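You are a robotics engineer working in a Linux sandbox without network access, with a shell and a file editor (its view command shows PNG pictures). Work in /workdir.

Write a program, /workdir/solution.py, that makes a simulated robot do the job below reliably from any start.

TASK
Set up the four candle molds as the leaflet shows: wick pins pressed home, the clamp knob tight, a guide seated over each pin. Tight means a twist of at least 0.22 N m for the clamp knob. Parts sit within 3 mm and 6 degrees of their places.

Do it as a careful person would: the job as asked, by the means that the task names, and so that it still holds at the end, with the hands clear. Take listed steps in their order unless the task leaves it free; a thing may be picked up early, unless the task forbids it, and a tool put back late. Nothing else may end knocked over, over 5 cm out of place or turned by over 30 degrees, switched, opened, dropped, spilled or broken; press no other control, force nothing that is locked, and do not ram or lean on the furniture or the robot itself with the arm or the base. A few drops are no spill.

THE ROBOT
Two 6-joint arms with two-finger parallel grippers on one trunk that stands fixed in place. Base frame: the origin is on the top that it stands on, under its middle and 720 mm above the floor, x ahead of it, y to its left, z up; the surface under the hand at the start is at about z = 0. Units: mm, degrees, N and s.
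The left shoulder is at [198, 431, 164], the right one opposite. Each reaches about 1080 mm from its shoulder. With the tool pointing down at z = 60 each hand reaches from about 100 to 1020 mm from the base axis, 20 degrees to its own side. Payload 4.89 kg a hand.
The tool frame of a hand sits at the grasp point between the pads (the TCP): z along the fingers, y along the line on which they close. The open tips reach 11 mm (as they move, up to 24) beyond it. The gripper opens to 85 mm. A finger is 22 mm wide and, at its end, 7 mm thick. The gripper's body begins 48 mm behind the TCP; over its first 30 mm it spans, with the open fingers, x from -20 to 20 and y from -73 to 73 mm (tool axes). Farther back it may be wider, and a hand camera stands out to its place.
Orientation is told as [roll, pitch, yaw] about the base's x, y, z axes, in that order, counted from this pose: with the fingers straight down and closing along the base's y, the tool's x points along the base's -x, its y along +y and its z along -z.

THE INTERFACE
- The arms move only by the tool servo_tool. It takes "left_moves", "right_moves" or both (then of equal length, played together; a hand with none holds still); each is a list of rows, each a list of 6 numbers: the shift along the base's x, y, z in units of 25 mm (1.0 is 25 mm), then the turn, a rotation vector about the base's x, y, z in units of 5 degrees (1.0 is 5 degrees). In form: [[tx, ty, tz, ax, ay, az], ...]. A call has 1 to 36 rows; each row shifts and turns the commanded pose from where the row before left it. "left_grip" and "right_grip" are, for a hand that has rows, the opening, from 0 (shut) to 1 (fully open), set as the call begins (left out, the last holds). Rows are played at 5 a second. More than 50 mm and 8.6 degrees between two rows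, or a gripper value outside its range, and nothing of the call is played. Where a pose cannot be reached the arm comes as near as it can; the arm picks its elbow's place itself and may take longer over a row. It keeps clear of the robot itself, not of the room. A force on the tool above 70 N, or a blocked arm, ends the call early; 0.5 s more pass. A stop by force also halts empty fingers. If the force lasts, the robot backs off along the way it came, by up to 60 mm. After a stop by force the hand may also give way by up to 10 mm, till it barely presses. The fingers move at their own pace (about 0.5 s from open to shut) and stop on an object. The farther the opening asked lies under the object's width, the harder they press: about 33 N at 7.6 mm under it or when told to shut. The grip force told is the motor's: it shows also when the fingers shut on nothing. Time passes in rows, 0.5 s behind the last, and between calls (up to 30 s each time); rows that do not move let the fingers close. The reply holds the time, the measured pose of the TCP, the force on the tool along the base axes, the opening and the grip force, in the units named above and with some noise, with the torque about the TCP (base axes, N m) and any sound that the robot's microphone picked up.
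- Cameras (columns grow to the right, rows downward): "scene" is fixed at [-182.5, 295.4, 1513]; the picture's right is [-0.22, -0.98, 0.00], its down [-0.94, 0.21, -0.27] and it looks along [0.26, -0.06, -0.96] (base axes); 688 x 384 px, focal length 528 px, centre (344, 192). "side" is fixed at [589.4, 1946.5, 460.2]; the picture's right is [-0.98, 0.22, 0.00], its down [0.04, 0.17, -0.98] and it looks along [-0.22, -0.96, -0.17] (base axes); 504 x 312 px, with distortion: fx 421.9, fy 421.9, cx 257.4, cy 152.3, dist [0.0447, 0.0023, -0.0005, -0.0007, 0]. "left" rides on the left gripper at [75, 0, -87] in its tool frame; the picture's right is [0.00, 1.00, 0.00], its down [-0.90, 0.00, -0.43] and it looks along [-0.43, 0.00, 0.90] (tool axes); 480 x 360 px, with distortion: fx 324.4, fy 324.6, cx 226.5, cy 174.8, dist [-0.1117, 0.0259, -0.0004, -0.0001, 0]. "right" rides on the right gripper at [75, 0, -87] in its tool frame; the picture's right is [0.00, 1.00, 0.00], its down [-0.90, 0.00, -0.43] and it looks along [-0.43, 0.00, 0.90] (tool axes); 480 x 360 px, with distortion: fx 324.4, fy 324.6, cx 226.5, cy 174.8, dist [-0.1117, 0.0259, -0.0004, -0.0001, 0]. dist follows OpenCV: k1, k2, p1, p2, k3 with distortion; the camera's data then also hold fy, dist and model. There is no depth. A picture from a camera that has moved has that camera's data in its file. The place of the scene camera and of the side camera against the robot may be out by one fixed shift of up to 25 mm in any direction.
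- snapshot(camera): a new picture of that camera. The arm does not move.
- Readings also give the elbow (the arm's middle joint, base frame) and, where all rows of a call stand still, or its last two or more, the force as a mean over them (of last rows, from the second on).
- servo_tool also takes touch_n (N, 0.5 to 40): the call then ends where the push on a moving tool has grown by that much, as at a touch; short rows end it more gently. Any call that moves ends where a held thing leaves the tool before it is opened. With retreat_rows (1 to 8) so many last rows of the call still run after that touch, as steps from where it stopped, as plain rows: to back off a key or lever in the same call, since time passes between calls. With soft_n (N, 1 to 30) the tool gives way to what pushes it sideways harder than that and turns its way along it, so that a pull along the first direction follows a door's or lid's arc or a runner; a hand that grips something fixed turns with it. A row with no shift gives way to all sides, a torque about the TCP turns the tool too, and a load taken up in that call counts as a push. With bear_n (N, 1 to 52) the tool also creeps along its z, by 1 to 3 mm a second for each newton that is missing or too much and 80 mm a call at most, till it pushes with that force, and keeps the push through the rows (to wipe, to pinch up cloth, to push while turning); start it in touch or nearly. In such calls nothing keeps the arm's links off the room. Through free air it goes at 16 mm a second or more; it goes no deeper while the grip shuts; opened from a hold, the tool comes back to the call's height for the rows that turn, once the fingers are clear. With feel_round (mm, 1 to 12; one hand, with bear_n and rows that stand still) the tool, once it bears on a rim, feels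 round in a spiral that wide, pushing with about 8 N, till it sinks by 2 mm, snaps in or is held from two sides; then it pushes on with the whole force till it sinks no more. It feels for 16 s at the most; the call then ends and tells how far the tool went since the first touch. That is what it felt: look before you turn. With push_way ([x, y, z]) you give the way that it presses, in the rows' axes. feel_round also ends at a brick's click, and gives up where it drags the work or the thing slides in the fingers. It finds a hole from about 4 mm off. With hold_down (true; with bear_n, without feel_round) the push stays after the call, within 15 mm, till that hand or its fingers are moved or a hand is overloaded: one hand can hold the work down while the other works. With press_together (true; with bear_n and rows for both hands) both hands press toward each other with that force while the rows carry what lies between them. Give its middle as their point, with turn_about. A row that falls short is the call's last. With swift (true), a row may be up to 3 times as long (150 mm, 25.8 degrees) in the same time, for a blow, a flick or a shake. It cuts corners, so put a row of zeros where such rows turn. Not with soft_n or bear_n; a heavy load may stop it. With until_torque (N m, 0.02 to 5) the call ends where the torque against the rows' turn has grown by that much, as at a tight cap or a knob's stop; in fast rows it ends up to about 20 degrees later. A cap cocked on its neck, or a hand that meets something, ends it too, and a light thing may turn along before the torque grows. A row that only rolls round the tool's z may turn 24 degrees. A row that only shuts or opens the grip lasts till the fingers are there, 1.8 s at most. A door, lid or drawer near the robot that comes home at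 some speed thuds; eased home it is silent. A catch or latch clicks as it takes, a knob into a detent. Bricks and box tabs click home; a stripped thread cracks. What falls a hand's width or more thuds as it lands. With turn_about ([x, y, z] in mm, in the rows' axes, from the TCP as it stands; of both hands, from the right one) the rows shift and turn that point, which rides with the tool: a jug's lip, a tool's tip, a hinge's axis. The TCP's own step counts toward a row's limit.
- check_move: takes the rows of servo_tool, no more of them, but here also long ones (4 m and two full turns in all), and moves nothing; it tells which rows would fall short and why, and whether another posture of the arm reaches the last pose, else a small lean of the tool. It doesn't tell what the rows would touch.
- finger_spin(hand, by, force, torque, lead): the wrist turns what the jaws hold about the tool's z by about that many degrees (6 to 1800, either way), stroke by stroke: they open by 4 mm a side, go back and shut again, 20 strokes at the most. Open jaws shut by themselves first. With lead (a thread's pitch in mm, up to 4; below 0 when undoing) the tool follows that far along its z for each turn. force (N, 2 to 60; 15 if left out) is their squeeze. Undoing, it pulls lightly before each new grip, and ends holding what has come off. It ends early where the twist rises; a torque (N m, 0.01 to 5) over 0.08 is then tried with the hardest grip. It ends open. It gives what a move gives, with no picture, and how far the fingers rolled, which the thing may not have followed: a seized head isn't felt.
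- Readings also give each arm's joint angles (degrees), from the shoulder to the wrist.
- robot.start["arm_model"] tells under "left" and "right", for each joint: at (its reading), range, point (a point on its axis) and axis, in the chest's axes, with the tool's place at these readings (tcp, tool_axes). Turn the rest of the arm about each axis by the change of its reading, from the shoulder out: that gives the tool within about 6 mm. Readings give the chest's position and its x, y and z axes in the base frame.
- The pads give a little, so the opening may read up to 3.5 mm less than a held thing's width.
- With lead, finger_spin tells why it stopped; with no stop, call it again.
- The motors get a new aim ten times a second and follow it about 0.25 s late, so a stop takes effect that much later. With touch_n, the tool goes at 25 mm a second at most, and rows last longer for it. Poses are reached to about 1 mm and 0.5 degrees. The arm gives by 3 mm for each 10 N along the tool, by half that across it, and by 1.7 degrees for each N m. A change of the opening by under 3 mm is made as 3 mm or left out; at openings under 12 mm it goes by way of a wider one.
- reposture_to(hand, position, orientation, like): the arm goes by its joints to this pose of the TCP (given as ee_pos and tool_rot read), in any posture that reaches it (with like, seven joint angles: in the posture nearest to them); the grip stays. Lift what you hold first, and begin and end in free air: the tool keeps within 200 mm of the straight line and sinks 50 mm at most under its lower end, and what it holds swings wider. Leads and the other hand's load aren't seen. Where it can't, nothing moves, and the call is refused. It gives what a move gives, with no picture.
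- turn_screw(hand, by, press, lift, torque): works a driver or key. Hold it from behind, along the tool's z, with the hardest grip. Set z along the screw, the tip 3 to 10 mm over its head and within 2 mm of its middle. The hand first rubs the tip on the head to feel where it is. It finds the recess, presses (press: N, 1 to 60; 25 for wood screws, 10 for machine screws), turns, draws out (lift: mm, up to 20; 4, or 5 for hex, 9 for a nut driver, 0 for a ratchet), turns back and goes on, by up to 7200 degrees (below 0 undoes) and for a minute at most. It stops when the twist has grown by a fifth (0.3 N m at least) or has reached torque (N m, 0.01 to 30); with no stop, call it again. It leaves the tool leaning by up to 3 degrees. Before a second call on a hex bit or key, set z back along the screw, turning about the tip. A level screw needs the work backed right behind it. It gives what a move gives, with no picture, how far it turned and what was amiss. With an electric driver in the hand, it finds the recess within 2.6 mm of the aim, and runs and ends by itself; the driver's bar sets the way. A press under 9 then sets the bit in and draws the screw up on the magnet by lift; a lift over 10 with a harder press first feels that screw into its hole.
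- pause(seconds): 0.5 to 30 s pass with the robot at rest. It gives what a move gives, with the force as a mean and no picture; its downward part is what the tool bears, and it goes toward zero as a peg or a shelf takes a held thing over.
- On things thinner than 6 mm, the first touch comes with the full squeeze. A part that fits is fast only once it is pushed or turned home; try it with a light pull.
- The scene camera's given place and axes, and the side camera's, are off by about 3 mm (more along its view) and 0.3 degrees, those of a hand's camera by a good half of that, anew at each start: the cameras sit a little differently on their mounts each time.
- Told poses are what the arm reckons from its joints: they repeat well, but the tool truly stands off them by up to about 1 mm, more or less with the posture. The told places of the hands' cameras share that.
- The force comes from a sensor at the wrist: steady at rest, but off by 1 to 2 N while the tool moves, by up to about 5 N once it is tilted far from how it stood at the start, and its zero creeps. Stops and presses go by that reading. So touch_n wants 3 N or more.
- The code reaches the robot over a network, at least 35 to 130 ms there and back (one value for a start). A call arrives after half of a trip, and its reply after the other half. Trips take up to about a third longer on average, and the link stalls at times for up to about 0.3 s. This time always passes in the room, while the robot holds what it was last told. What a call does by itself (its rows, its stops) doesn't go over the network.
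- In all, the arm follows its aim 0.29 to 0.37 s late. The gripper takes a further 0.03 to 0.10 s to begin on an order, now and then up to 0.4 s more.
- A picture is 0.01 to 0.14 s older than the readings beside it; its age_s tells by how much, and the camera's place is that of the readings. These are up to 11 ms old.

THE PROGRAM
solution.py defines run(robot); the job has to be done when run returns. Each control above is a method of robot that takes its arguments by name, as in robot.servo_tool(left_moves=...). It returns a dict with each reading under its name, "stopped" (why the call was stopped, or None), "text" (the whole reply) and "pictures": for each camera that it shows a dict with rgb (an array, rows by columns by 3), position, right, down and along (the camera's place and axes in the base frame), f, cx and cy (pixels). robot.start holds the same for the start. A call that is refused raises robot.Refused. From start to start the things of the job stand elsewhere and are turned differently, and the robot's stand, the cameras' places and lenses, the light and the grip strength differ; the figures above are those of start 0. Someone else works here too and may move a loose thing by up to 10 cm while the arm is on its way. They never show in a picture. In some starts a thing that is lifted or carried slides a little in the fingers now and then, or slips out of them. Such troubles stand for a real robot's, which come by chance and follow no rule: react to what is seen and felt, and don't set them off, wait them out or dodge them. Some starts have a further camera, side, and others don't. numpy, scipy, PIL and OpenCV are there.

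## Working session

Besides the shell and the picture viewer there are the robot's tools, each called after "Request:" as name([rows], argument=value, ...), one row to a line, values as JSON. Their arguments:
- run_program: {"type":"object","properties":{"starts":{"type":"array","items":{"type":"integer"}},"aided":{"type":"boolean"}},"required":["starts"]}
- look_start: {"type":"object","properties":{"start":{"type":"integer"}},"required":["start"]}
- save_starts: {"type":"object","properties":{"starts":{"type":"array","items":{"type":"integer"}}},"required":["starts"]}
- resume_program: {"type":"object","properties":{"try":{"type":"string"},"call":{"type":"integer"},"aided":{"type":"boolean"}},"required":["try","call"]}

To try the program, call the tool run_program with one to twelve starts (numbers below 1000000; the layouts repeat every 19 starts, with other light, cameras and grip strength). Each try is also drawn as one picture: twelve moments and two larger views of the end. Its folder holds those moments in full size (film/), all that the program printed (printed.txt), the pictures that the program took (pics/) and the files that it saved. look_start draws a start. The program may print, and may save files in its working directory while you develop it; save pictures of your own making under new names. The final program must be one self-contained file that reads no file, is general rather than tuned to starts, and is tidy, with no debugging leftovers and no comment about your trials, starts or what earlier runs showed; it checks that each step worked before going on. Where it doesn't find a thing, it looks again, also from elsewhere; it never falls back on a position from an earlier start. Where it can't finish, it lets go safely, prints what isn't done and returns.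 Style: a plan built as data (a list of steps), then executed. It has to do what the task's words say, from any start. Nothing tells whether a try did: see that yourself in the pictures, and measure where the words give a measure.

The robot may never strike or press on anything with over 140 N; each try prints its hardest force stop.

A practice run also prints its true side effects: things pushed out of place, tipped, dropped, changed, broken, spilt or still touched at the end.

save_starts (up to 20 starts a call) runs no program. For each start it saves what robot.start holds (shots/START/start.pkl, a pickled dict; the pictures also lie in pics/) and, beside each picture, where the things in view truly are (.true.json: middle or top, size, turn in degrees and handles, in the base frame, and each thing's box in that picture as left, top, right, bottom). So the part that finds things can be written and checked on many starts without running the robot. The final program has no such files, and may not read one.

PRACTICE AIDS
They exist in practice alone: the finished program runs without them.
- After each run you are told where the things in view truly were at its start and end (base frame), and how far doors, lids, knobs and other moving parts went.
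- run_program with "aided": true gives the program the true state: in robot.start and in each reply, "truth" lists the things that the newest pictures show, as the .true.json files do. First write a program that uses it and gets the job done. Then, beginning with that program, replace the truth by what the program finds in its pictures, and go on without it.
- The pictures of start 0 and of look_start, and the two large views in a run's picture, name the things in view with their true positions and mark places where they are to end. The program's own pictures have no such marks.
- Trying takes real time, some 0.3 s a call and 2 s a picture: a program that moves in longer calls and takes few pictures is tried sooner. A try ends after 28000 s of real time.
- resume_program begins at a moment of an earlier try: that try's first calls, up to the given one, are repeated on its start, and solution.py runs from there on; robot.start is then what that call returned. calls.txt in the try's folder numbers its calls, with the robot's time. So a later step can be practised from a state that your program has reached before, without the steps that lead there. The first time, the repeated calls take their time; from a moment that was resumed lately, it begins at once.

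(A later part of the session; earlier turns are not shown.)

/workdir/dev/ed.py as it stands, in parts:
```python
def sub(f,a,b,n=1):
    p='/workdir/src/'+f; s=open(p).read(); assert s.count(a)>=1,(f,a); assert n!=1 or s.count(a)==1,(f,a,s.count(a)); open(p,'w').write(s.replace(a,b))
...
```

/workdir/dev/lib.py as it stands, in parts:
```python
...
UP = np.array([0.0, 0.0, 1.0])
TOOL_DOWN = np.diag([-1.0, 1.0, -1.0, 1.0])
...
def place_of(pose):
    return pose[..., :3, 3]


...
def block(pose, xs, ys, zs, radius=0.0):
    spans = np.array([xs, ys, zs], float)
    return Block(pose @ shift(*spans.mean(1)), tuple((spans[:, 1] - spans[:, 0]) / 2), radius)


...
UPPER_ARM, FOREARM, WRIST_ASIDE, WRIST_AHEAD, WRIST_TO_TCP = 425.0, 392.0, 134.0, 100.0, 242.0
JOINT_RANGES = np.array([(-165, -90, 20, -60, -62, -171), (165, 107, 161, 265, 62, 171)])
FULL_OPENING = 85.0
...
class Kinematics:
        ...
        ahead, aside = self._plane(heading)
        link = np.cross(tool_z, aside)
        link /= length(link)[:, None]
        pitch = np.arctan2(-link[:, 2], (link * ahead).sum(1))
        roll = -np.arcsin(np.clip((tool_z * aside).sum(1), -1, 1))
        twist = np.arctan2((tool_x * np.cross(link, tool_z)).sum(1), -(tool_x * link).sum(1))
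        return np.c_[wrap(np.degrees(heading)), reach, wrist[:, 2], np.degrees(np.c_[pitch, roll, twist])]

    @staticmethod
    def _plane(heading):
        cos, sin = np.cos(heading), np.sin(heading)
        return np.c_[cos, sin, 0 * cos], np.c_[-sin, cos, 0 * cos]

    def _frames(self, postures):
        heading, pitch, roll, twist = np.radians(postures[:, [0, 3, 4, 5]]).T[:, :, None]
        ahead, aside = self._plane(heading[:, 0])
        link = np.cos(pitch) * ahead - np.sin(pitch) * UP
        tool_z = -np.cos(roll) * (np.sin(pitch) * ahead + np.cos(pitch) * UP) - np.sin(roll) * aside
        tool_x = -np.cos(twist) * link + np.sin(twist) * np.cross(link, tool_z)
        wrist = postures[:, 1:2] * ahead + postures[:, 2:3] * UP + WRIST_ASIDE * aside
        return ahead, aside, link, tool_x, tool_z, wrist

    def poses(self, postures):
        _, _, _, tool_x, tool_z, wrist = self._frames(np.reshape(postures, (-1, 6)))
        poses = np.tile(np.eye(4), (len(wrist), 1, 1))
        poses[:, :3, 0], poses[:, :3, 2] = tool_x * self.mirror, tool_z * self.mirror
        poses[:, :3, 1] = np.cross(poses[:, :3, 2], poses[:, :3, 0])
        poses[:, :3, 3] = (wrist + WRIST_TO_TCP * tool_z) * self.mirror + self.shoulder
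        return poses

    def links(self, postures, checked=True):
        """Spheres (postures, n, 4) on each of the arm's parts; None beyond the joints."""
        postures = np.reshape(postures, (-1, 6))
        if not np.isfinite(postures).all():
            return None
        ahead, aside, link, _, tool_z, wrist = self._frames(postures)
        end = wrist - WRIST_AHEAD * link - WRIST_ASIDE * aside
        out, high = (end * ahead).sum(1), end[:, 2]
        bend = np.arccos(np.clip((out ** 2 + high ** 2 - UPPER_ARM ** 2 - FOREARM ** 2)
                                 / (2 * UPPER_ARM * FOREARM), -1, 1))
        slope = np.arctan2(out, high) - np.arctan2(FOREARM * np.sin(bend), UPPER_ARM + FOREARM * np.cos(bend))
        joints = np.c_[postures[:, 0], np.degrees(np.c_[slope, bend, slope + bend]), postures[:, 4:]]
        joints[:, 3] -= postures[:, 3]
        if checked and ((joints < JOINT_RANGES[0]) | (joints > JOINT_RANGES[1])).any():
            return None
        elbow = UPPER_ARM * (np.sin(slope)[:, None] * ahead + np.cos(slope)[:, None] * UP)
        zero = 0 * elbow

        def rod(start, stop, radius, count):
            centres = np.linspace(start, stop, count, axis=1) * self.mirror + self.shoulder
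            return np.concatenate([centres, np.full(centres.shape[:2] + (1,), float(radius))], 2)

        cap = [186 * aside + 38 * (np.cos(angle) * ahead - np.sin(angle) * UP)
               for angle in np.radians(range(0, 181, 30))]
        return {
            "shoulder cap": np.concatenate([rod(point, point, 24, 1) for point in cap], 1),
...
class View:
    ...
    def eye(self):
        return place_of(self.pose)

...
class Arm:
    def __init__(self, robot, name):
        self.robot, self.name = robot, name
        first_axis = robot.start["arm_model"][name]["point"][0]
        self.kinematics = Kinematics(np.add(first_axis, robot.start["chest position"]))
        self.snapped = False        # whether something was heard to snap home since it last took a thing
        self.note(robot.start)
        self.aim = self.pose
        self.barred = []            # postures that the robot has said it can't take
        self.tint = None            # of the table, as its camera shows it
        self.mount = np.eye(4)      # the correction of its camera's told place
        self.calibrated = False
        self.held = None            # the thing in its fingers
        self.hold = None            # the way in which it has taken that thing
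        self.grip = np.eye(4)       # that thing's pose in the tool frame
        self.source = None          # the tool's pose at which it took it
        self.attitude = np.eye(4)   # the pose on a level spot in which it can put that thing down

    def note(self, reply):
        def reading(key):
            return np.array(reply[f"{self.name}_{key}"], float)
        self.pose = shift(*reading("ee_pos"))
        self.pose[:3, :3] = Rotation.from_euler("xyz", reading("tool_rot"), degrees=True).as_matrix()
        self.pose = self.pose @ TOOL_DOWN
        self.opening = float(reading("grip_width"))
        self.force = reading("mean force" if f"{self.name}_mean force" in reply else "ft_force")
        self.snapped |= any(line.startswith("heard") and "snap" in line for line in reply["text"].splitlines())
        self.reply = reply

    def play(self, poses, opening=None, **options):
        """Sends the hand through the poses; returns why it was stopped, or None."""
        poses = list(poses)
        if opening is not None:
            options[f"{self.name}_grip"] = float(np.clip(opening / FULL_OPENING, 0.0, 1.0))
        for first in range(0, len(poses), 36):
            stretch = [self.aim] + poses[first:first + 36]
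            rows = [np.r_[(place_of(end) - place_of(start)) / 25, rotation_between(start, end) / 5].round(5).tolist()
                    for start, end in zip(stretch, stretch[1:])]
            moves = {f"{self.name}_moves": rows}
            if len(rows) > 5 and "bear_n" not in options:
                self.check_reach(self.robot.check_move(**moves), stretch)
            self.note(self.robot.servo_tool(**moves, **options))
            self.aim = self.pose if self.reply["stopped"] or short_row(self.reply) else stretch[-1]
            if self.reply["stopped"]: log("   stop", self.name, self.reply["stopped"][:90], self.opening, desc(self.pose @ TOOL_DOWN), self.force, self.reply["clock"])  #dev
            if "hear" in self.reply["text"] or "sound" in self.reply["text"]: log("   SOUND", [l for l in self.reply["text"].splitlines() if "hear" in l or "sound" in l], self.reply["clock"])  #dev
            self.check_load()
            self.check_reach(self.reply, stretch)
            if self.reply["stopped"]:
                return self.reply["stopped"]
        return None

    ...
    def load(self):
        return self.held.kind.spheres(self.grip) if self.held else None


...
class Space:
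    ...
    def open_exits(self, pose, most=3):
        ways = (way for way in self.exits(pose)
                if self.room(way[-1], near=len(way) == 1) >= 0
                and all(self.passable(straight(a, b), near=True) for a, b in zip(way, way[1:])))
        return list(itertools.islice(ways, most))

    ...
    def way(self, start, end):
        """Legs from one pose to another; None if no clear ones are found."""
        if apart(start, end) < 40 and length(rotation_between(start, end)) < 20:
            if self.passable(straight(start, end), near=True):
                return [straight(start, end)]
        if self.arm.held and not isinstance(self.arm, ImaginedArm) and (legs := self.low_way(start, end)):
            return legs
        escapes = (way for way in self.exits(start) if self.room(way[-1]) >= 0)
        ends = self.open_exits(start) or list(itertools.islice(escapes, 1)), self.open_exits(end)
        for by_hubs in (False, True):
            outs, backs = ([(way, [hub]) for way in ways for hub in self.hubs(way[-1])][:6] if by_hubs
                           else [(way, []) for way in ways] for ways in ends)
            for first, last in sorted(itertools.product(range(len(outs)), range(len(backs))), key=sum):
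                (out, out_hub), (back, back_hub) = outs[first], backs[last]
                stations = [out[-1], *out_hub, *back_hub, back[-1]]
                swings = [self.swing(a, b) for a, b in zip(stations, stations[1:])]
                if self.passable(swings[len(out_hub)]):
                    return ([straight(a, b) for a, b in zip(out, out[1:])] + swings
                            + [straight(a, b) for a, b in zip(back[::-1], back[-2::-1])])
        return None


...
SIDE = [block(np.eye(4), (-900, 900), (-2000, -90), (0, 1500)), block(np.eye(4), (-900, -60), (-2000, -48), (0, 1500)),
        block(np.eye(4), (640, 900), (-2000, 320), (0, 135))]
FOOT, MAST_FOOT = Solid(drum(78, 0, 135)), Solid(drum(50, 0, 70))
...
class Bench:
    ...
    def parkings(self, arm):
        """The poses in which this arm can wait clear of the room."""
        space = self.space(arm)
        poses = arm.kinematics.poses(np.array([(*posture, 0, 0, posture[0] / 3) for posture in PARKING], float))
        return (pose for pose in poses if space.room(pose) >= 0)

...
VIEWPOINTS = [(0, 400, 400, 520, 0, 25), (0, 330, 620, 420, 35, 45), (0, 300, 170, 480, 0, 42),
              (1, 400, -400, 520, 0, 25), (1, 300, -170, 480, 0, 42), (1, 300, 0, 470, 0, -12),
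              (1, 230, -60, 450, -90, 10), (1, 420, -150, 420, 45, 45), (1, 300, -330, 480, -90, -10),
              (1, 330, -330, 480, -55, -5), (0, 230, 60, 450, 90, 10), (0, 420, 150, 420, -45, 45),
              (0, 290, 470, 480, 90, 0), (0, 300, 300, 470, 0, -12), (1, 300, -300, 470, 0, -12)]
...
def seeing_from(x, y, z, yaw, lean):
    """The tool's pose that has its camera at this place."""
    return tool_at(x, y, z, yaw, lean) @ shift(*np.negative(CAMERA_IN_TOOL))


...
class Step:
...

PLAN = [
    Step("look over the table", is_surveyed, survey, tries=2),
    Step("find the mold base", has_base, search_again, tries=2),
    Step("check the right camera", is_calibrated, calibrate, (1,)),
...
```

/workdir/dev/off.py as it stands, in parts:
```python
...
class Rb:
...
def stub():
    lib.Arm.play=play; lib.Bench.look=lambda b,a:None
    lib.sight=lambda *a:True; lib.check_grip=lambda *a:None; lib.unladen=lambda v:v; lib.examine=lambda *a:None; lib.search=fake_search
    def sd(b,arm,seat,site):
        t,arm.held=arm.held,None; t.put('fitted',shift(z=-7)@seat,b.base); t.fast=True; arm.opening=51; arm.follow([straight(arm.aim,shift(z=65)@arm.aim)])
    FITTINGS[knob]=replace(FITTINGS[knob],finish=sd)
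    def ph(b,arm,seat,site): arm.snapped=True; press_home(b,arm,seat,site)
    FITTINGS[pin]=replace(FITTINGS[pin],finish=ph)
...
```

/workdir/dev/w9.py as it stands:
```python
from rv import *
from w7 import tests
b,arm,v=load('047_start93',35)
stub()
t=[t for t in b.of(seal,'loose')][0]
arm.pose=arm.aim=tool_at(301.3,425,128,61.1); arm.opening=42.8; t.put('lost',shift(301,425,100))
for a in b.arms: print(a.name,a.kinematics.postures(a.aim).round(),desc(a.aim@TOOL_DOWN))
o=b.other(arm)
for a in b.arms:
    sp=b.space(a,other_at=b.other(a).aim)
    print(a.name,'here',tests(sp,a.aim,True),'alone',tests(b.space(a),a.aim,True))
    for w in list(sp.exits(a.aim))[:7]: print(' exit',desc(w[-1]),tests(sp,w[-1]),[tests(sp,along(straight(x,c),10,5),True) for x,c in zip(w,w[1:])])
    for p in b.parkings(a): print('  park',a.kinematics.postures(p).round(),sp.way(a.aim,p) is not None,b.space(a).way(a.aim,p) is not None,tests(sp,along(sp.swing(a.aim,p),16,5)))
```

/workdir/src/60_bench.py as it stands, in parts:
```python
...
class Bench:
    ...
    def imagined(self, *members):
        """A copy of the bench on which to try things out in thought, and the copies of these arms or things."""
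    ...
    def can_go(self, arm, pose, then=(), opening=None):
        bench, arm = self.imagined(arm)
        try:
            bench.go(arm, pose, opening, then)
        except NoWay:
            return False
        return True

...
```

View /workdir/shots/119/pics/000_scene.png

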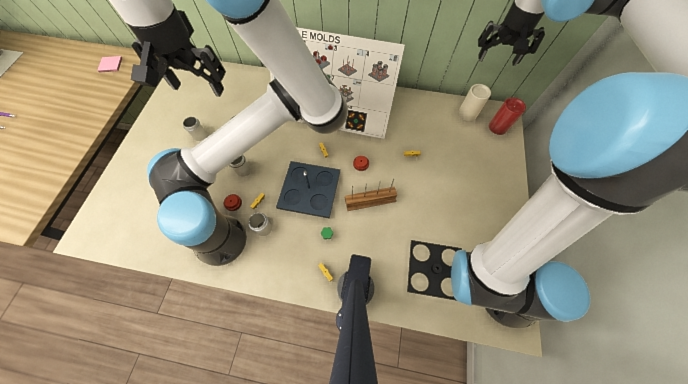

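```bash
cd /workdir; cp -r src src_ctx13; cat dev/ed.py; cd dev; ./r <<'E'
from ed import *
sub('10_kinematics.py','''JOINT_RANGES = np.array([(-165, -90, 20, -60, -62, -171), (165, 107, 161, 265, 62, 171)])''',
'''JOINT_RANGES = np.array([(-165, -90, 0, 20, -60, 28, -171), (165, 107, 0, 161, 265, 152, 171)])''')
sub('10_kinematics.py','''    def links(self, postures, checked=True):
        """Spheres (postures, n, 4) on each of the arm's parts; None beyond the joints."""
        postures = np.reshape(postures, (-1, 6))
        if not np.isfinite(postures).all():
            return None
        ahead, aside, link, _, tool_z, wrist = self._frames(postures)
        end = wrist - WRIST_AHEAD * link - WRIST_ASIDE * aside
        out, high = (end * ahead).sum(1), end[:, 2]
        bend = np.arccos(np.clip((out ** 2 + high ** 2 - UPPER_ARM ** 2 - FOREARM ** 2)
                                 / (2 * UPPER_ARM * FOREARM), -1, 1))
        slope = np.arctan2(out, high) - np.arctan2(FOREARM * np.sin(bend), UPPER_ARM + FOREARM * np.cos(bend))
        joints = np.c_[postures[:, 0], np.degrees(np.c_[slope, bend, slope + bend]), postures[:, 4:]]
        joints[:, 3] -= postures[:, 3]
        if checked and ((joints < JOINT_RANGES[0]) | (joints > JOINT_RANGES[1])).any():
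            return None
        elbow = UPPER_ARM * (np.sin(slope)[:, None] * ahead + np.cos(slope)[:, None] * UP)
        zero = 0 * elbow
''','''    @staticmethod
    def joints(postures):
        """The joint angles, as the robot tells them."""
        heading, reach, height, pitch, roll, twist = postures.T
        out, high = reach - WRIST_AHEAD * np.cos(np.radians(pitch)), height + WRIST_AHEAD * np.sin(np.radians(pitch))
        bend = np.arccos(np.clip((out ** 2 + high ** 2 - UPPER_ARM ** 2 - FOREARM ** 2)
                                 / (2 * UPPER_ARM * FOREARM), -1, 1))
        slope = np.arctan2(out, high) - np.arctan2(FOREARM * np.sin(bend), UPPER_ARM + FOREARM * np.cos(bend))
        slope, bend = np.degrees([slope, bend])
        return np.c_[heading, slope, 0 * slope, bend, slope + bend - pitch, 90 + roll, twist]

    def links(self, postures, checked=True):
        """Spheres (postures, n, 4) on each of the arm's parts; None beyond the joints."""
        postures = np.reshape(postures, (-1, 6))
        if not np.isfinite(postures).all():
            return None
        joints = self.joints(postures)
        if checked and ((joints < JOINT_RANGES[0]) | (joints > JOINT_RANGES[1])).any():
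            return None
        ahead, aside, link, _, tool_z, wrist = self._frames(postures)
        slope = np.radians(joints[:, 1:2])
        elbow = UPPER_ARM * (np.sin(slope) * ahead + np.cos(slope) * UP)
        end, zero = wrist - WRIST_AHEAD * link - WRIST_ASIDE * aside, 0 * elbow
''')
sub('40_arms.py','''        self.aim = self.pose
        self.barred = [] ''','''        self.aim = self.pose
        self.folded = self.is_folded()
        self.barred = [] ''')
sub('40_arms.py','''        self.opening = float(reading("grip_width"))
''','''        self.opening, self.joints = float(reading("grip_width")), reading("joint angles")
''')
sub('40_arms.py','''    def play(self, poses, opening=None, **options):
        """Sends the hand through the poses; returns why it was stopped, or None."""
''','''    def is_folded(self):
        """Whether it holds its pose in a posture that no way can be planned from, as when bent back over itself."""
        postures = self.kinematics.postures(self.pose)
        return (self.kinematics.links(postures) is None
                or not np.allclose(self.joints, self.kinematics.joints(postures)[0], atol=20))

    def reposture(self, pose):
        """Goes to a pose by its joints, in free air."""
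        like = self.kinematics.joints(self.kinematics.postures(pose))[0]
        angles = Rotation.from_matrix((pose @ TOOL_DOWN)[:3, :3]).as_euler("xyz", degrees=True)
        self.note(self.robot.reposture_to(hand=self.name, position=place_of(pose).tolist(),
                                          orientation=angles.tolist(), like=like.tolist()))
        self.aim, self.folded = self.pose, self.is_folded()

    def play(self, poses, opening=None, **options):
        """Sends the hand through the poses; returns why it was stopped, or None."""
''')
sub('40_arms.py','''        ends = self.open_exits(start) or list(itertools.islice(escapes, 1)), self.open_exits(end)''',
'''        ends = self.open_exits(start) or [[start], *itertools.islice(escapes, 1)], self.open_exits(end)''')
sub('60_bench.py','''        block(np.eye(4), (640, 900), (-2000, 320), (0, 135))]''',
'''        block(np.eye(4), (640, 900), (-2000, 320), (0, 135)), block(np.eye(4), (605, 900), (-2000, 150), (0, 135))]''')
sub('90_plan.py','''PLAN = [
''','''PLAN = [
    Step("unfold the arms", are_arms_unfolded, unfold_arms, tries=2),
''')
open('/workdir/src/60_bench.py','a').write('''

def are_arms_unfolded(bench):
    return not any(arm.folded for arm in bench.arms)


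def unfold_arms(bench):
    """Brings an arm that stands folded to the nearest waiting pose that the robot can take it to."""
    for arm in bench.arms:
        for pose in sorted(bench.parkings(arm), key=lambda pose: abs(arm.kinematics.postures(pose)[0, 0] - arm.joints[0])):
            if arm.folded:
                with contextlib.suppress(bench.robot.Refused):
                    arm.reposture(pose)
''')
E
cat /workdir/dev/build.sh; head -30 /workdir/solution.py; cat /workdir/dev/lib.py
```

```text
def sub(f,a,b,n=1):
    p='/workdir/src/'+f; s=open(p).read(); assert s.count(a)>=1,(f,a); assert n!=1 or s.count(a)==1,(f,a,s.count(a)); open(p,'w').write(s.replace(a,b))
def between(f,a,b,new):
    p='/workdir/src/'+f; s=open(p).read(); i=s.index(a); j=s.index(b,i) if b else len(s); open(p,'w').write(s[:i]+new+s[j:])
#!/bin/bash
# usage: build.sh [final] [extra files...]
cd /workdir
python3 - "$@" <<'PY'
import sys,glob
parts=[open(f).read().strip('\n') for f in sorted(glob.glob('src/*.py'))]
head=open('dev/hdr.py').read().strip('\n')
body='\n\n\n'.join(parts)+'\n'
lib=head+'\n\n\n'+open('dev/devlog.py').read()+'\n\n'+body
open('dev/lib.py','w').write(lib)
if sys.argv[1:]==['final']:
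    open('solution.py','w').write(head+'\n\n\n'+''.join(l for l in body.splitlines(True) if not l.rstrip().endswith('#dev')))
else:
    open('solution.py','w').write(lib+''.join('\n\n'+open(f).read() for f in sys.argv[1:]))
PY
"""Sets up the four candle molds as the leaflet shows: seals, wick pins, tubes, clamp plate, clamp knob, pin guides.

The hands' cameras find the parts, and each part's shape is fitted to the pictures. The arms travel on ways that are
checked against all that is known to stand on the table. Each part is felt down onto its seat and checked there; one
that has been moved or has slipped is searched for and taken up again. PLAN, at the end of the file, lists the steps.
"""

import collections
import copy
import functools
import itertools
import re
from dataclasses import dataclass, field, replace

import cv2
import numpy as np
from scipy.spatial import ConvexHull
from scipy.spatial.transform import Rotation


import pickle, time, sys, warnings
warnings.filterwarnings('ignore', message='Gimbal')
np.set_printoptions(suppress=True, precision=2)
LOG = dict(file=None, n=0, t0=time.time(), level=1)
def desc(p):
    r = Rotation.from_matrix(p[:3, :3]).as_euler('xyz', degrees=True)
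    return '(%.1f %.1f %.1f | %.1f %.1f %.1f)' % (*p[:3, 3], *r)
def log(*a, level=1):
    if LOG['file']: print(*a, file=LOG['file'], flush=True)
    elif level <= LOG['level']: print(*a)
"""Sets up the four candle molds as the leaflet shows: seals, wick pins, tubes, clamp plate, clamp knob, pin guides.

The hands' cameras find the parts, and each part's shape is fitted to the pictures. The arms travel on ways that are
checked against all that is known to stand on the table. Each part is felt down onto its seat and checked there; one
that has been moved or has slipped is searched for and taken up again. PLAN, at the end of the file, lists the steps.
"""

import collections
import copy
import functools
import itertools
import re
from dataclasses import dataclass, field, replace

import cv2
import numpy as np
from scipy.spatial import ConvexHull
from scipy.spatial.transform import Rotation


import pickle, time, sys, warnings
warnings.filterwarnings('ignore', message='Gimbal')
np.set_printoptions(suppress=True, precision=2)
LOG = dict(file=None, n=0, t0=time.time(), level=1)
def desc(p):
    r = Rotation.from_matrix(p[:3, :3]).as_euler('xyz', degrees=True)
    return '(%.1f %.1f %.1f | %.1f %.1f %.1f)' % (*p[:3, 3], *r)
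def log(*a, level=1):
    if LOG['file']: print(*a, file=LOG['file'], flush=True)
    elif level <= LOG['level']: print(*a)
def clock(bench): return '%.0f real %.0f cpu %.0f' % (max(a.reply['clock'] for a in bench.arms), time.time() - LOG['t0'], time.process_time())
def start_log(bench):
    if 'offline' in vars(type(bench.robot)): return
    LOG['file'] = open('log.txt', 'w'); LOG['t0'] = time.time()
    import builtins
    globals()['print'] = lambda *a, **k: builtins.print(*a, **k) if 'file' in k else (builtins.print(*a), builtins.print('!!', *a, file=LOG['file'], flush=True))
def snap(bench):
    ix = {id(t): i for i, t in enumerate(bench.things)}
    return dict(things=[(t.kind.name, t.state, ix.get(id(t.carrier)), t.relative, t.site) for t in bench.things], leaflet=bench.leaflet, span=bench.span,
                arms=[dict(pose=a.pose, opening=a.opening, tint=a.tint, mount=a.mount, grip=a.grip, held=ix.get(id(a.held)),
                           hold=a.hold and {k: v for k, v in a.hold.__dict__.items() if k != 'grasps'}, calibrated=a.calibrated) for a in bench.arms])
def keep(bench, arm, view, picture):
    if 'offline' in vars(type(bench.robot)): return
    LOG['n'] += 1
    pic = dict(picture); pic['rgb'] = cv2.imencode('.png', picture['rgb'])[1]
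    pickle.dump(dict(picture=pic, arm=arm.name, state=snap(bench), truth=LOG.get('truth')), open('v%03d.pkl' % LOG['n'], 'wb'))
    log('  [v%03d %s]' % (LOG['n'], arm.name))
def truth_near(kind, pose):
    m = kind.middle(pose); c = [t for t in LOG.get('truth') or [] if t['name'] == kind.name]
    if not c: return ''
    t = min(c, key=lambda t: length(t['centre'] - m))
    return 'TRUE off %s tilt %s' % ((t['centre'] - m).round(0), t['tilt'])


# ---------------------------------------------------------------------------
# Geometry. Poses are 4 x 4 matrices in mm; angles are in degrees.
# ---------------------------------------------------------------------------

UP = np.array([0.0, 0.0, 1.0])
TOOL_DOWN = np.diag([-1.0, 1.0, -1.0, 1.0])


def shift(x=0.0, y=0.0, z=0.0):
    pose = np.eye(4)
    pose[:3, 3] = x, y, z
    return pose


def turn(x=0.0, y=0.0, z=0.0):
    """The pose turned by the rotation vector (x, y, z)."""
    pose = np.eye(4)
    pose[:3, :3] = cv2.Rodrigues(np.radians([x, y, z], dtype=float))[0]
    return pose


def inverse(pose):
    return np.linalg.inv(pose)


def apply(pose, points):
    return np.asarray(points, float) @ pose[:3, :3].T + pose[:3, 3]


def place_of(pose):
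    return pose[..., :3, 3]


def yaw_of(pose):
    return np.degrees(np.arctan2(pose[1, 0], pose[0, 0]))


def tilt_of(pose):
    return np.degrees(np.arccos(np.clip(pose[2, 2], -1.0, 1.0)))


def rotation_between(start, end):
    """The rotation vector, in base axes, that leads from one pose to another."""
    return Rotation.from_matrix(end[:3, :3] @ start[:3, :3].T).as_rotvec(degrees=True)


def wrap(angle, period=360.0):
    return (angle + period / 2) % period - period / 2


def length(vector):
    return np.linalg.norm(vector, axis=-1)


def apart(first, second):
    """The level distance between two poses."""
    return float(length((place_of(first) - place_of(second))[:2]))


def aligned(pose, like, period):
    """The pose turned about its z to be most like another: by a multiple of a period or, if that is 0, freely."""
    off = inverse(pose) @ like
    angle = np.degrees(np.arctan2(off[1, 0] - off[0, 1], off[0, 0] + off[1, 1]))
    return pose @ turn(z=angle - wrap(angle, period) if period else angle)


def misfit(pose, place, period):
    """How far a pose is from a place: across, along the place's z, in tilt and in the turn that shows."""
    off = inverse(place) @ aligned(pose, place, period)
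    return np.array([length(off[:2, 3]), abs(off[2, 3]), tilt_of(off), abs(yaw_of(off))])


def tool_at(x, y, z, yaw=0.0, lean=0.0):
    """A tool pose; lean swings the tool about the line on which the fingers close."""
    return shift(x, y, z) @ turn(z=yaw) @ turn(y=lean) @ TOOL_DOWN


def straight(start, end):
    """A leg: the function that gives the poses at shares of the way, here of the straight one."""
    offset, rotation = place_of(end) - place_of(start), rotation_between(start, end)

    def leg(shares):
        poses = np.tile(np.eye(4), (len(shares), 1, 1))
        poses[:, :3, :3] = Rotation.from_rotvec(np.outer(shares, rotation), degrees=True).as_matrix() @ start[:3, :3]
        poses[:, :3, 3] = place_of(start) + np.outer(shares, offset)
        return poses
    return leg


def along(leg, step, swing, eased=False):
    """Poses on a leg, both ends included, no more than step and swing apart."""
    probe = leg(np.linspace(0.0, 1.0, 13))
    cosines = (np.einsum("nij,nij->n", probe[1:, :3, :3], probe[:-1, :3, :3]) - 1) / 2
    effort = 12 * max(length(np.diff(place_of(probe), axis=0)).max() / step,
                      np.degrees(np.arccos(np.clip(cosines.min(), -1, 1))) / swing)
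    shares = np.linspace(0.0, 1.0, max(1, int(np.ceil(effort * (1.5 if eased else 1.0)))) + 1)
    return leg(shares * shares * (3 - 2 * shares) if eased else shares)


def circle(radius, z, x=0.0, y=0.0, corners=40):
    angle = np.arange(corners) * 2 * np.pi / corners
    return np.c_[x + radius * np.cos(angle), y + radius * np.sin(angle), np.full(corners, float(z))]


def drum(radius, low, high, top_radius=None, x=0.0, y=0.0):
    return np.r_[circle(radius, low, x, y), circle(top_radius or radius, high, x, y)]


def brick(xs, ys, zs):
    return np.array([(x, y, z) for z in zs for x in xs for y in ys], float)


def beads(start, end, radius, count):
    """A row of spheres (x, y, z, radius)."""
    return np.c_[np.linspace(start, end, count), np.full(count, float(radius))]


@dataclass
class Block:
    """An obstacle: a box around its pose's origin, widened in its own x and y by a radius."""
    pose: np.ndarray
    half: tuple
    radius: float = 0.0

    @property
    def corners(self):
        return apply(self.pose, brick((-1, 1), (-1, 1), (-1, 1)) * np.add(self.half, (self.radius, self.radius, 0)))


def block(pose, xs, ys, zs, radius=0.0):
    spans = np.array([xs, ys, zs], float)
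    return Block(pose @ shift(*spans.mean(1)), tuple((spans[:, 1] - spans[:, 0]) / 2), radius)


def post(pose, radius, low, high):
    return block(pose, (0, 0), (0, 0), (low, high), radius)


def gap_to_blocks(spheres, blocks, horizon=60.0):
    """The least distance between spheres (..., 4) and blocks, up to the horizon."""
    spheres = spheres.reshape(-1, 4)
    least = horizon
    for item in blocks:
        extent = np.abs(item.pose[:3, :3]) @ (np.array(item.half) + [item.radius, item.radius, 0.0])
        near = spheres[spheres[:, 2] - spheres[:, 3] < item.pose[2, 3] + extent[2] + least]
        near = near[(np.abs(near[:, :2] - item.pose[:2, 3]) - near[:, 3:] < extent[:2] + least).all(1)]
        if len(near):
            out = np.abs((near[:, :3] - item.pose[:3, 3]) @ item.pose[:3, :3]) - item.half
            side = length(np.maximum(out[:, :2], 0)) + np.minimum(out[:, :2].max(1), 0) - item.radius
            both = np.c_[side, out[:, 2]]
            gaps = length(np.maximum(both, 0)) + np.minimum(both.max(1), 0) - near[:, 3]
            least = min(least, gaps.min())
            if least < 0:
                break
    return least


def gap_between(first, second):
    """The least distance between two sets of spheres (poses, n, 4), pose by pose."""
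    ones, others = first[..., :3], second[..., :3]
    squares = (ones ** 2).sum(-1)[:, :, None] + (others ** 2).sum(-1)[:, None] - 2 * ones @ others.swapaxes(1, 2)
    return ((np.sqrt(np.abs(squares)) - second[:, None, :, 3]).min(2) - first[..., 3]).min()


# ---------------------------------------------------------------------------
# The arms. A posture is (heading, reach, height, pitch, roll, twist): the
# first joint, the wrist's place in the arm's plane, the tool's lean within
# and out of that plane, and the last joint. The left arm mirrors the right.
# ---------------------------------------------------------------------------

UPPER_ARM, FOREARM, WRIST_ASIDE, WRIST_AHEAD, WRIST_TO_TCP = 425.0, 392.0, 134.0, 100.0, 242.0
JOINT_RANGES = np.array([(-165, -90, 20, -60, -62, -171), (165, 107, 161, 265, 62, 171)])
FULL_OPENING = 85.0
BOX = np.vstack([beads((-42, -8, z), (-42, 8, z), 16, 2) for z in (-96, -112)])     # opposite the hand's camera


def tip_depth(opening):
    """How far the finger tips reach beyond the TCP at this opening."""
    return float(np.sqrt(57.0 ** 2 - (opening / 2 - 5.0) ** 2)) - 32.5


def hand_spheres(opening):
    """Spheres in the tool frame that cover the box, the gripper's body, its camera and the fingers."""
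    tip, inner = tip_depth(opening), opening / 2
    rows = [BOX, beads((0, 0, -128), (0, 0, -100), 41, 2), beads((0, -24, -70), (0, 24, -70), 25, 3),
            beads((80, -5, -97), (80, 5, -97), 19, 2), beads((45, 0, -128), (62, 0, -114), 15, 2)]
    for side in (-1, 1):
        for out, back, radius, count in ((3.5, 3.5, 4, 4), (5, 12, 5, 3), (7, 22, 7.5, 2), (9, 34, 9, 2),
                                         (11, 46, 12, 2), (22, 52, 10, 2)):
            edge = (11 if back < 40 else 17) - radius + 0.5
            y = side * (inner + out)
            rows.append(beads((-edge, y, tip - back), (edge, y, tip - back), radius, count))
        knuckle = side * (44 + 0.18 * opening)
        rows.append(beads((-7, knuckle, -62), (7, knuckle, -62), 16, 2))
        rows.append(beads((-5, knuckle * 0.9, -84), (5, knuckle * 0.9, -84), 17, 2))
    return np.vstack(rows)


def carried(poses, spheres):
    """Spheres given in the tool frame, at each of the tool poses."""
    centres = np.einsum("nij,kj->nki", poses[:, :3, :3], spheres[:, :3]) + poses[:, None, :3, 3]
    return np.concatenate([centres, np.broadcast_to(spheres[:, 3:], centres.shape[:2] + (1,))], 2)


class Kinematics:
    def __init__(self, shoulder):
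        self.shoulder = np.array(shoulder, float)
        self.mirror = np.array([1.0, -np.sign(shoulder[1]), 1.0])

    def postures(self, poses):
        """The postures for tool poses; NaN where the wrist is too near the first axis."""
        poses = np.reshape(poses, (-1, 4, 4))
        tool_x, tool_z = poses[:, :3, 0] * self.mirror, poses[:, :3, 2] * self.mirror
        wrist = (place_of(poses) - self.shoulder) * self.mirror - WRIST_TO_TCP * tool_z
        square = (wrist[:, :2] ** 2).sum(1) - WRIST_ASIDE ** 2
        reach = np.sqrt(np.where(square > 0, square, np.nan))
        heading = np.arctan2(wrist[:, 1], wrist[:, 0]) - np.arctan2(WRIST_ASIDE, reach)
        ahead, aside = self._plane(heading)
        link = np.cross(tool_z, aside)
        link /= length(link)[:, None]
        pitch = np.arctan2(-link[:, 2], (link * ahead).sum(1))
        roll = -np.arcsin(np.clip((tool_z * aside).sum(1), -1, 1))
        twist = np.arctan2((tool_x * np.cross(link, tool_z)).sum(1), -(tool_x * link).sum(1))
        return np.c_[wrap(np.degrees(heading)), reach, wrist[:, 2], np.degrees(np.c_[pitch, roll, twist])]

    @staticmethod
    def _plane(heading):
        cos, sin = np.cos(heading), np.sin(heading)
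        return np.c_[cos, sin, 0 * cos], np.c_[-sin, cos, 0 * cos]

    def _frames(self, postures):
        heading, pitch, roll, twist = np.radians(postures[:, [0, 3, 4, 5]]).T[:, :, None]
        ahead, aside = self._plane(heading[:, 0])
        link = np.cos(pitch) * ahead - np.sin(pitch) * UP
        tool_z = -np.cos(roll) * (np.sin(pitch) * ahead + np.cos(pitch) * UP) - np.sin(roll) * aside
        tool_x = -np.cos(twist) * link + np.sin(twist) * np.cross(link, tool_z)
        wrist = postures[:, 1:2] * ahead + postures[:, 2:3] * UP + WRIST_ASIDE * aside
        return ahead, aside, link, tool_x, tool_z, wrist

    def poses(self, postures):
        _, _, _, tool_x, tool_z, wrist = self._frames(np.reshape(postures, (-1, 6)))
< truncated lines 345-2389 >
... 112, 140)))


def move_away(bench, thing, helps=lambda after, moved: True):
    move = None
    for righting in (thing.kind is not pin, False) if is_portable(thing) else ():
        move = move or removal(bench, thing, helps, righting)
    if move is None:
        raise Trouble(f"the {thing.kind.name} can't be taken out of the way")
    carry_out(bench, *move)


def on_base(bench):
    """What has fallen on the base, but for pins, which go from there straight to their seats."""
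    def reach(thing):
        return np.abs(apply(inverse(bench.base.pose) @ thing.pose, thing.kind.shape.corners)[:, :2]).max(1).min()

    return [thing for thing in bench.standing()
            if is_portable(thing) and thing.kind is not pin and has_base(bench) and reach(thing) < 78]


def is_base_clear(bench):
    return not on_base(bench)


def clear_base(bench):
    move_away(bench, max(on_base(bench), key=lambda thing: thing.middle[2]))


def shoulder_room(bench, pose):
    """How far the pins of a base at this pose would stand outside the shoulders' sweep."""
    return min(apart(pose @ shift(x, y), shift(*arm.kinematics.shoulder))
               for x, y in POCKETS for arm in bench.arms) - SHOULDER_SWEEP


def has_room(bench):
    pose = bench.base.pose
    return pose is not None and (bool(bench.of(seal, "fitted")) or shoulder_room(bench, pose) >= 0)


def in_the_way(bench, offset):
    """The things that the base would meet if it slid by an offset."""
    spheres = np.vstack([base.spheres(shift(*share * offset) @ bench.base.pose) for share in (0.5, 1.0)])
    return [thing for thing in bench.standing()
            if thing is not bench.base and gap_to_blocks(spheres, thing.kind.blocks(thing.pose)) < 12]


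def draw_base_out(bench):
    offsets = [next((offset for offset in np.outer(range(6, 130, 2), way)
                     if shoulder_room(bench, shift(*offset) @ bench.base.pose) > 7), None)
               for way in circle(1, 0, corners=24)]
    offset = min((offset for offset in offsets if offset is not None), key=lambda offset: length(offset) + sum(
        15 if is_portable(thing) else 200 for thing in in_the_way(bench, offset)))
    for thing in in_the_way(bench, offset):
        move_away(bench, thing, lambda after, moved: moved not in in_the_way(after, offset))
    site = max(range(len(POCKETS)), key=lambda site: bench.base.pose[:2, :2] @ POCKETS[site] @ offset[:2])
    slack = offset * 22 / length(offset)
    for arm, aside in itertools.product(nearest_arms(bench, bench.base.middle), (0, 20, -20, 40, -40)):
        hook = bench.base.pose @ tool_at(*POCKETS[site], 13.5 + tip_depth(0), 225 + 90 * site + aside)
        end = shift(*offset + slack) @ hook
        if bench.space(arm, 0, [bench.base]).room(along(straight(hook, end), 10, 5), near=True) >= 0 \
                and bench.can_go(arm, shift(z=30) @ hook, [hook, end], 0):
            break
    else:
        raise Trouble("no hand can draw the mold base out")
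    log("draw base", arm.name, offset)  #dev
    bench.go(arm, shift(z=30) @ hook, 0, [hook, end])
    met = arm.feel_to(hook, TOUCH)
    if not met:
        arm.play([*along(straight(hook, end), 3, 5)[1:], end, end, shift(*offset) @ hook])
        bench.base.put("loose", shift(*offset) @ bench.base.pose)
    arm.follow([straight(arm.aim, shift(z=130) @ arm.aim)])
    arm.stay(3, FULL_OPENING)
    if not sight(bench, bench.base, bench.look(arm), 10.0):
        raise loss(bench.base)


def is_hemmed_in(bench, thing):
    """Whether no hand could take a part once the molds stand, even with the other parts gone."""
    later, part = bench.imagined(thing)
    later.things = [other for other in later.things if other is part or not is_portable(other)]
    later.things.append(Thing(MOLDS, "loose", later.base, np.eye(4)))
    return removal(later, part) is None


def are_parts_free(bench):
    return bench.freed


def free_parts(bench):
    for thing in bench.things:
        if is_portable(thing) and apart(thing.pose, bench.base.pose) < 260 and is_hemmed_in(bench, thing):
            if move := removal(bench, thing, lambda after, moved: not is_hemmed_in(after, moved)):
                carry_out(bench, *move)
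                search(bench)
    bench.freed = True


# ---------------------------------------------------------------------------
# Fitting the parts. Heights are those of a part's underside over the table.
# ---------------------------------------------------------------------------

KNOB_TORQUE, THREAD_PITCH = 0.4, 1.25   # N m, mm
KNOB_TRAVEL = 4.0                       # a tight knob has gone down the stud by more than this
HARDEST_PUSH = 40.0                     # N
SITES = tuple(range(len(POCKETS)))


def leave(bench, arm, seat, site):
    """Lets go of a part on its seat, and checks in a picture that it has stayed there."""
    thing = arm.held
    let_go(arm, "fitted", seat, bench.base, site)
    if not sight(bench, thing, bench.look(arm), 3.0):
        raise loss(thing)


def press_home(bench, arm, seat, site):
    """Pushes a pin with the palm till it has snapped in; one that is held at a slant may only be left standing."""
    thing, by_palm = arm.held, arm.hold is pin.holds[0]
    if by_palm and not arm.snapped:
        arm.feel_to(shift(z=-25) @ arm.aim, HARDEST_PUSH, 1.5)
    log("  snapped", arm.snapped, desc(inverse(seat) @ arm.pose @ arm.grip))  #dev
    thing.fast = arm.snapped or by_palm and abs((arm.pose @ arm.grip - seat)[2, 3]) < 4
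    let_go(arm, "fitted", seat, bench.base, site)
    if not thing.fast:
        thing.put("lost", seat)
        search(bench)


def screw_down(bench, arm, seat, site):
    """Turns the knob till it has twice withstood the torque, and checks that it has gone down the stud."""
    thing, arm.held, tight = arm.held, None, 0
    thing.put("fitted", seat_of(bench, knob, site) @ shift(z=-7), bench.base, site)
    for _ in range(7):
        arm.note(bench.robot.finger_spin(hand=arm.name, by=1080, force=20, torque=KNOB_TORQUE, lead=THREAD_PITCH))
        arm.aim = arm.pose
        log("  spun", arm.reply["fingers rolled"], arm.reply["strokes"], round(arm.pose[2, 3], 1), arm.reply["stopped"], arm.reply["clock"])  #dev
        tight += "torque" in (arm.reply["stopped"] or "")
        if tight == 2:
            break
    arm.follow([straight(arm.aim, shift(z=65) @ arm.aim)])
    view = bench.look(arm)
    fits = [fit_shape(KNOB, thing.pose @ turn(z=yaw), [view], (0.1, 0.1, 5, 0, 0, 10)) for yaw in (0, 20, 40)]
    fit = max(fits, key=lambda fit: fit.match)
    log("  knob", desc(inverse(bench.base.pose) @ fit.pose), fit.match)  #dev
    if not fit.good(0.5):
        raise loss(thing)
    thing.put("fitted", fit.pose, bench.base, site)
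    thing.fast = tight == 2 and fit.pose[2, 3] < FITTINGS[knob].seat - KNOB_TRAVEL


@dataclass(frozen=True)
class Fitting:
    sites: tuple
    seat: float         # where it is lowered to
    entry: float        # where it meets what it has to go into or over
    approach: float     # where it is brought in and looked at, clear of its seat even if it has slid
    push: float         # N
    allowance: float    # how far above its seat it may come to a stop
    leeway: tuple       # the misfit within which one that is found there counts as being on its seat
    finish: callable


FITTINGS = {seal: Fitting(SITES, 12, 18, 36, 8, 3.5, (2.5, 2, 2.5, 1), leave),
            pin: Fitting(SITES, 16, 35, 105, 35, 2.0, (5, 22, 8, 1), press_home),
            tube: Fitting(SITES, 26, 35, 160, 8, 3.5, (2.5, 2.5, 3, 1), leave),
            plate: Fitting((None,), 91, 124, 160, 6, 3.0, (2.5, 2.5, 2, 3), leave),
            knob: Fitting((None,), 120.5, 124, 160, 6, 1.8, (2.5, 11, 6, 31), screw_down),
            guide: Fitting(SITES, 93.5, 132, 160, 6, 3.0, (2.5, 2.5, 4, 5), leave)}
SLANTED_PIN_FITTING = replace(FITTINGS[pin], push=11, allowance=14)


def seat_of(bench, kind, site):
    """A part's pose when it is home; a guide lies square to the line from the stud."""
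    if site is None:
        return bench.base.pose @ shift(z=FITTINGS[kind].seat)
    return bench.base.pose @ shift(*POCKETS[site], FITTINGS[kind].seat) @ turn(z=135 + 90 * site)


def lower(arm, seat):
    """Brings the held part down onto its seat, feeling for the way in where it catches; returns whether it did."""
    def above():
        return arm.pose[2, 3] - goal[2, 3]

    kind, goal = arm.held.kind, seat @ inverse(arm.grip)
    fitting = FITTINGS[kind] if arm.hold is kind.holds[0] else SLANTED_PIN_FITTING
    over = shift(z=fitting.entry - fitting.seat + 4) @ goal
    if arm.pose[2, 3] > over[2, 3]:
        arm.settle(shift(z=above()) @ goal)
        if not arm.feel_to(over, TOUCH):
            arm.settle(over)
    for attempt in range(4):
        touched = arm.feel_to(shift(z=-above() - 14 - 0.35 * fitting.push) @ arm.aim, fitting.push, 1.5)
        log("  lowered", round(above(), 1), touched, (place_of(arm.pose) - place_of(goal))[:2].round(1), arm.force, arm.opening)  #dev
        if arm.snapped or not touched:
            break
        if above() < fitting.allowance:
            return True
        if attempt == 1 and kind.period:
            arm.play([arm.aim @ turn(z=angle) for angle in (0, 1, 2, 1, 0, -1, -2, -1, 0, 0)], bear_n=5)
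        else:
            arm.stay(10, bear_n=max(8, 1.3 * fitting.push), feel_round=4, push_way=[0, 0, -1])
        log("  felt", round(above(), 1), (place_of(arm.pose) - place_of(goal))[:2].round(1), arm.force, arm.reply["stopped"])  #dev
        arm.aim = arm.pose
        arm.settle(shift(z=1 + 0.3 * max(0.0, arm.force[2])) @ arm.pose)
    if not arm.snapped:     # a pin that has snapped in is home, however far it has slid, and would lift its seal
        arm.follow([straight(arm.aim, shift(z=fitting.approach - fitting.seat - above()) @ arm.aim)])
    return arm.snapped


def bring_home(bench, arm, site):
    """Lowers the held part and finishes its fitting; one that does not go home is put down to be taken anew."""
    kind = arm.held.kind
    seat = aligned(seat_of(bench, kind, site), arm.pose @ arm.grip, kind.period)
    bench.reviewed = False
    if not lower(arm, seat):
        bench.doubts.append(place_of(seat))
        if kind is not pin:
            set_aside(bench, arm)
        raise Trouble(f"the {kind.name} does not go home")
    FITTINGS[kind].finish(bench, arm, seat, site)


def is_fitted(bench, kind, site):
    return bench.fitted(kind, site) is not None


def fit_part(bench, kind, site):
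    """Fetches a part and puts it on its seat, with the camera on the outer side."""
    facing = None if site is None else yaw_of(bench.base.pose) + 225 + 90 * site
    errand = Errand(kind, seat_of(bench, kind, site), FITTINGS[kind].approach - FITTINGS[kind].seat, facing)
    arm, goal = fetch(bench, errand)
    bench.go(arm, shift(z=errand.rise) @ goal, then=[goal])
    view = bench.look(arm)
    check_grip(arm, view)
    if not sight(bench, bench.base, unladen(view), 4.0):
        raise loss(bench.base)
    bring_home(bench, arm, site)


def is_fast(bench, kind, site):
    return is_fitted(bench, kind, site) and bench.fitted(kind, site).fast


def fasten(bench, kind, site):
    """Takes hold again of a pin or the knob that stands at its place but is not home, and finishes its fitting."""
    thing = bench.fitted(kind, site)
    if kind is pin:
        standing = shift(z=FITTINGS[pin].entry - FITTINGS[pin].seat) @ seat_of(bench, pin, site)
        thing.put("fitted", standing, bench.base, site)
    for choice, *_ in grasps(bench, thing, kind.holds[:1], 3):
        close_on(bench, choice)
        seize(choice.arm, choice)
        return bring_home(bench, choice.arm, site)
    raise Trouble(f"no hand can get at the {kind.name}")


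def is_reviewed(bench):
    return bench.reviewed


def review(bench):
    """Looks at the finished molds from all round."""
    examine(bench, bench.base.middle)
    bench.reviewed = True


# ---------------------------------------------------------------------------
# The plan. The first step that is not done is always the one worked on, so
# whatever is lost or undone on the way is taken up again.
# ---------------------------------------------------------------------------

@dataclass(frozen=True)
class Step:
    title: str
    is_done: callable
    action: callable
    arguments: tuple = ()
    tries: int = 6


def fitting_steps(kind, verb, fastening=None):
    """The steps for all parts of a kind: each is put in its place and, if need be, made fast."""
    for site in FITTINGS[kind].sites:
        name = f"the {kind.name}" if site is None else f"{kind.name} {site + 1}"
        yield Step(f"{verb} {name}", is_fitted, fit_part, (kind, site))
        if fastening:
            yield Step(f"{fastening} {name}", is_fast, fasten, (kind, site), tries=3)


PLAN = [
    Step("look over the table", is_surveyed, survey, tries=2),
    Step("find the mold base", has_base, search_again, tries=2),
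    Step("check the right camera", is_calibrated, calibrate, (1,)),
    Step("check the left camera", is_calibrated, calibrate, (0,)),
    Step("find what is lost", all_found, search),
    Step("clear the mold base", is_base_clear, clear_base),
    Step("draw the mold base clear of the shoulders", has_room, draw_base_out, tries=3),
    *fitting_steps(seal, "seat"),
    Step("move the parts that the molds would hem in", are_parts_free, free_parts),
    *fitting_steps(pin, "insert", "press home"),
    *fitting_steps(tube, "stand"),
    *fitting_steps(plate, "lay on"),
    *fitting_steps(knob, "put on", "tighten"),
    *fitting_steps(guide, "seat"),
    Step("look the molds over", is_reviewed, review, tries=2),
]


def open_steps(bench):
    return [step for step in PLAN if not step.is_done(bench, *step.arguments)]


def clear_hands(bench):
    """Puts down whatever is still held, and takes both hands away."""
    for arm in bench.arms:
        try:
            if arm.held:
                set_aside(bench, arm)
            bench.park(arm)
        except (Trouble, bench.robot.Refused) as trouble:
            print(f"The {arm.name} hand is not clear: {trouble}")


def run(robot):
    bench, failures = Bench(robot), collections.Counter()
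    start_log(bench)  #dev
    while (steps := open_steps(bench)) and failures[steps[0]] < steps[0].tries:
        step = steps[0]
        log("==", step.title, clock(bench))  #dev
        try:
            step.action(bench, *step.arguments)
            if not step.is_done(bench, *step.arguments):
                raise Trouble("not done yet")
        except Exception as trouble:    # whatever went wrong, the hands have to be cleared in the end
            if not isinstance(trouble, (Trouble, robot.Refused)): print("UNEXPECTED", __import__("traceback").format_exc())  #dev
            failures[step] += 1
            print(f"{step.title}: {trouble}")
    clear_hands(bench)
    print("Not done: " + "; ".join(step.title for step in steps) if steps else "The four molds are set up.")
```

```bash
cd /workdir/dev; ./r <<'E'
from ed import *
sub('60_bench.py','''        for pose in sorted(bench.parkings(arm), key=lambda pose: abs(arm.kinematics.postures(pose)[0, 0] - arm.joints[0])):
            if arm.folded:
                with contextlib.suppress(bench.robot.Refused):
                    arm.reposture(pose)
''','''        poses = list(bench.parkings(arm))
        poses.sort(key=lambda pose: abs(arm.kinematics.postures(pose)[0, 0] - arm.joints[0]))
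        while arm.folded and poses:
            try:
                arm.reposture(poses.pop(0))
            except bench.robot.Refused as refusal:
                print(f"The {arm.name} arm does not unfold that way: {refusal}")
''')
E
./build.sh; ./r <<'E'
from off import *
import glob,os
stub()
for p in sorted(glob.glob('/workdir/shots/*/start.pkl'),key=lambda p:int(p.split('/')[-2])):
    n=int(p.split('/')[-2]); r=Rb(n); r.start=pickle.load(open(p,'rb')); b=Bench(r)
    out=[]
    for a in b.arms:
        po=a.kinematics.postures(a.pose)[0]
        err=np.abs(a.joints-a.kinematics.joints(po[None])[0]).max()
        bb,h=b.imagined(a)
        ok=any(b.can_go(a,seeing_from(*c)) for i,*c in VIEWPOINTS[:5] if b.arms[i] is a)
        if a.folded or not ok or err>1.5 or po[1]<260: out.append((a.name,po.round()[:3].tolist(),round(err,1),a.folded,ok))
    if out: print(n,n%19,out)
E
```

```text
9 9 [('left', [-14.0, 236.0, 444.0], np.float64(0.1), False, True)]
43 5 [('left', [-1.0, 196.0, 420.0], np.float64(0.1), False, True)]
62 5 [('left', [-3.0, 188.0, 462.0], np.float64(0.1), False, True)]
100 5 [('left', [-0.0, 200.0, 424.0], np.float64(0.1), False, True)]
119 5 [('left', [-29.0, 173.0, 488.0], np.float64(104.4), True, True)]
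138 5 [('left', [-4.0, 180.0, 428.0], np.float64(0.1), False, True)]
176 5 [('left', [2.0, 212.0, 471.0], np.float64(0.0), False, True)]
195 5 [('left', [1.0, 209.0, 415.0], np.float64(0.1), False, True)]
233 5 [('left', [-1.0, 199.0, 457.0], np.float64(0.0), False, True)]
252 5 [('left', [-4.0, 182.0, 446.0], np.float64(0.1), False, True)]
271 5 [('left', [-6.0, 170.0, 445.0], np.float64(0.1), False, True)]
309 5 [('left', [-32.0, 160.0, 479.0], np.float64(100.4), True, True)]
347 5 [('left', [-2.0, 192.0, 485.0], np.float64(0.1), False, True)]
522 9 [('left', [-12.0, 249.0, 381.0], np.float64(0.1), False, True)]
```

```bash
cd /workdir/dev; OMP_NUM_THREADS=1 python3 w9.py | grep -v ' exit' | cut -c1-120; (OMP_NUM_THREADS=1 python3 off.py > /tmp/off_a.txt 2>&1; OMP_NUM_THREADS=1 python3 fall.py 0 60 > /tmp/fall_a.txt 2>&1 ) & (OMP_NUM_THREADS=1 python3 fall.py 60 120 > /tmp/fall_b.txt 2>&1) & sleep 200; cut -c1-150 /tmp/off_a.txt
```

```text
left [[-150.  399.  459.   -0.   -0.  -51.]] (-219.8 735.9 381.1 | -0.1 -0.4 99.6)
right [[ 65. 869. 206.  -0.  -0.   4.]] (301.3 425.0 128.0 | 0.0 0.0 61.1)
left here ok alone ok
  park [[-110.  400.  460.   -0.   -0.  -37.]] False True {'other': -58}
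  park [[-70. 380. 460.  -0.  -0. -23.]] False True {'other': -73}
  park [[-150.  400.  460.   -0.   -0.  -50.]] True True ok
  park [[-40. 400. 460.  -0.  -0. -13.]] False True {'other': -73}
  park [[-20. 380. 480.  -0.  -0.  -7.]] False True {'other': -73}
  park [[ -5. 380. 480.  -0.  -0.  -2.]] False True {'other': -73}
  park [[-10. 600. 480.  -0.  -0.  -3.]] False True {'other': -73}
  park [[-10. 330. 600.  -0.  -0.  -3.]] False True {'other': -73}
  park [[ 15. 600. 500.  -0.  -0.   5.]] False True {'other': -73}
  park [[ 30. 450. 620.  -0.  -0.  10.]] False True {'other': -73}
  park [[ 45. 350. 700.  -0.  -0.  15.]] False True {'other': -73}
right here ok alone ok
  park [[-40. 400. 460.  -0.  -0. -13.]] True True {'hand': -2}
  park [[-20. 380. 480.  -0.  -0.  -7.]] True True ok
  park [[ -5. 380. 480.  -0.  -0.  -2.]] True True ok
  park [[-10. 600. 480.  -0.  -0.  -3.]] True True {'hand': -9}
  park [[-10. 330. 600.  -0.  -0.  -3.]] True True ok
  park [[ 15. 600. 500.  -0.  -0.   5.]] True True ok
  park [[ 30. 450. 620.  -0.  -0.  10.]] True True ok
  park [[ 45. 350. 700.  -0.  -0.  15.]] True True ok
0 ok seR seL seL1 > seL seL1 > seL piL piR piR piR tuL tuL tuL tuL1 > tuL plR1 > plR knL guR guL guR guR rows 825s cpu 33s
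1 ok seL seL seR seL1 > seL piR piR piR piR tuL tuL tuL tuL plR1 > plR knR guR guR guR guR rows 747s cpu 27s
2 ok seL seR seL seL1 > seL piR piR piR piR tuL tuR tuL tuL1 > tuL plR knL guL guRn guL guR rows 817s cpu 30s
3 ok seR seL seL seL1 > seL piR piR piR piR tuL tuL tuL tuL plL knR guL guR guR guR rows 752s cpu 51s
4 ok seR seL seL seL1 > seL piL piL piR piR tuL tuR tuL tuL plL knL guL guL guR guR rows 707s cpu 29s
```

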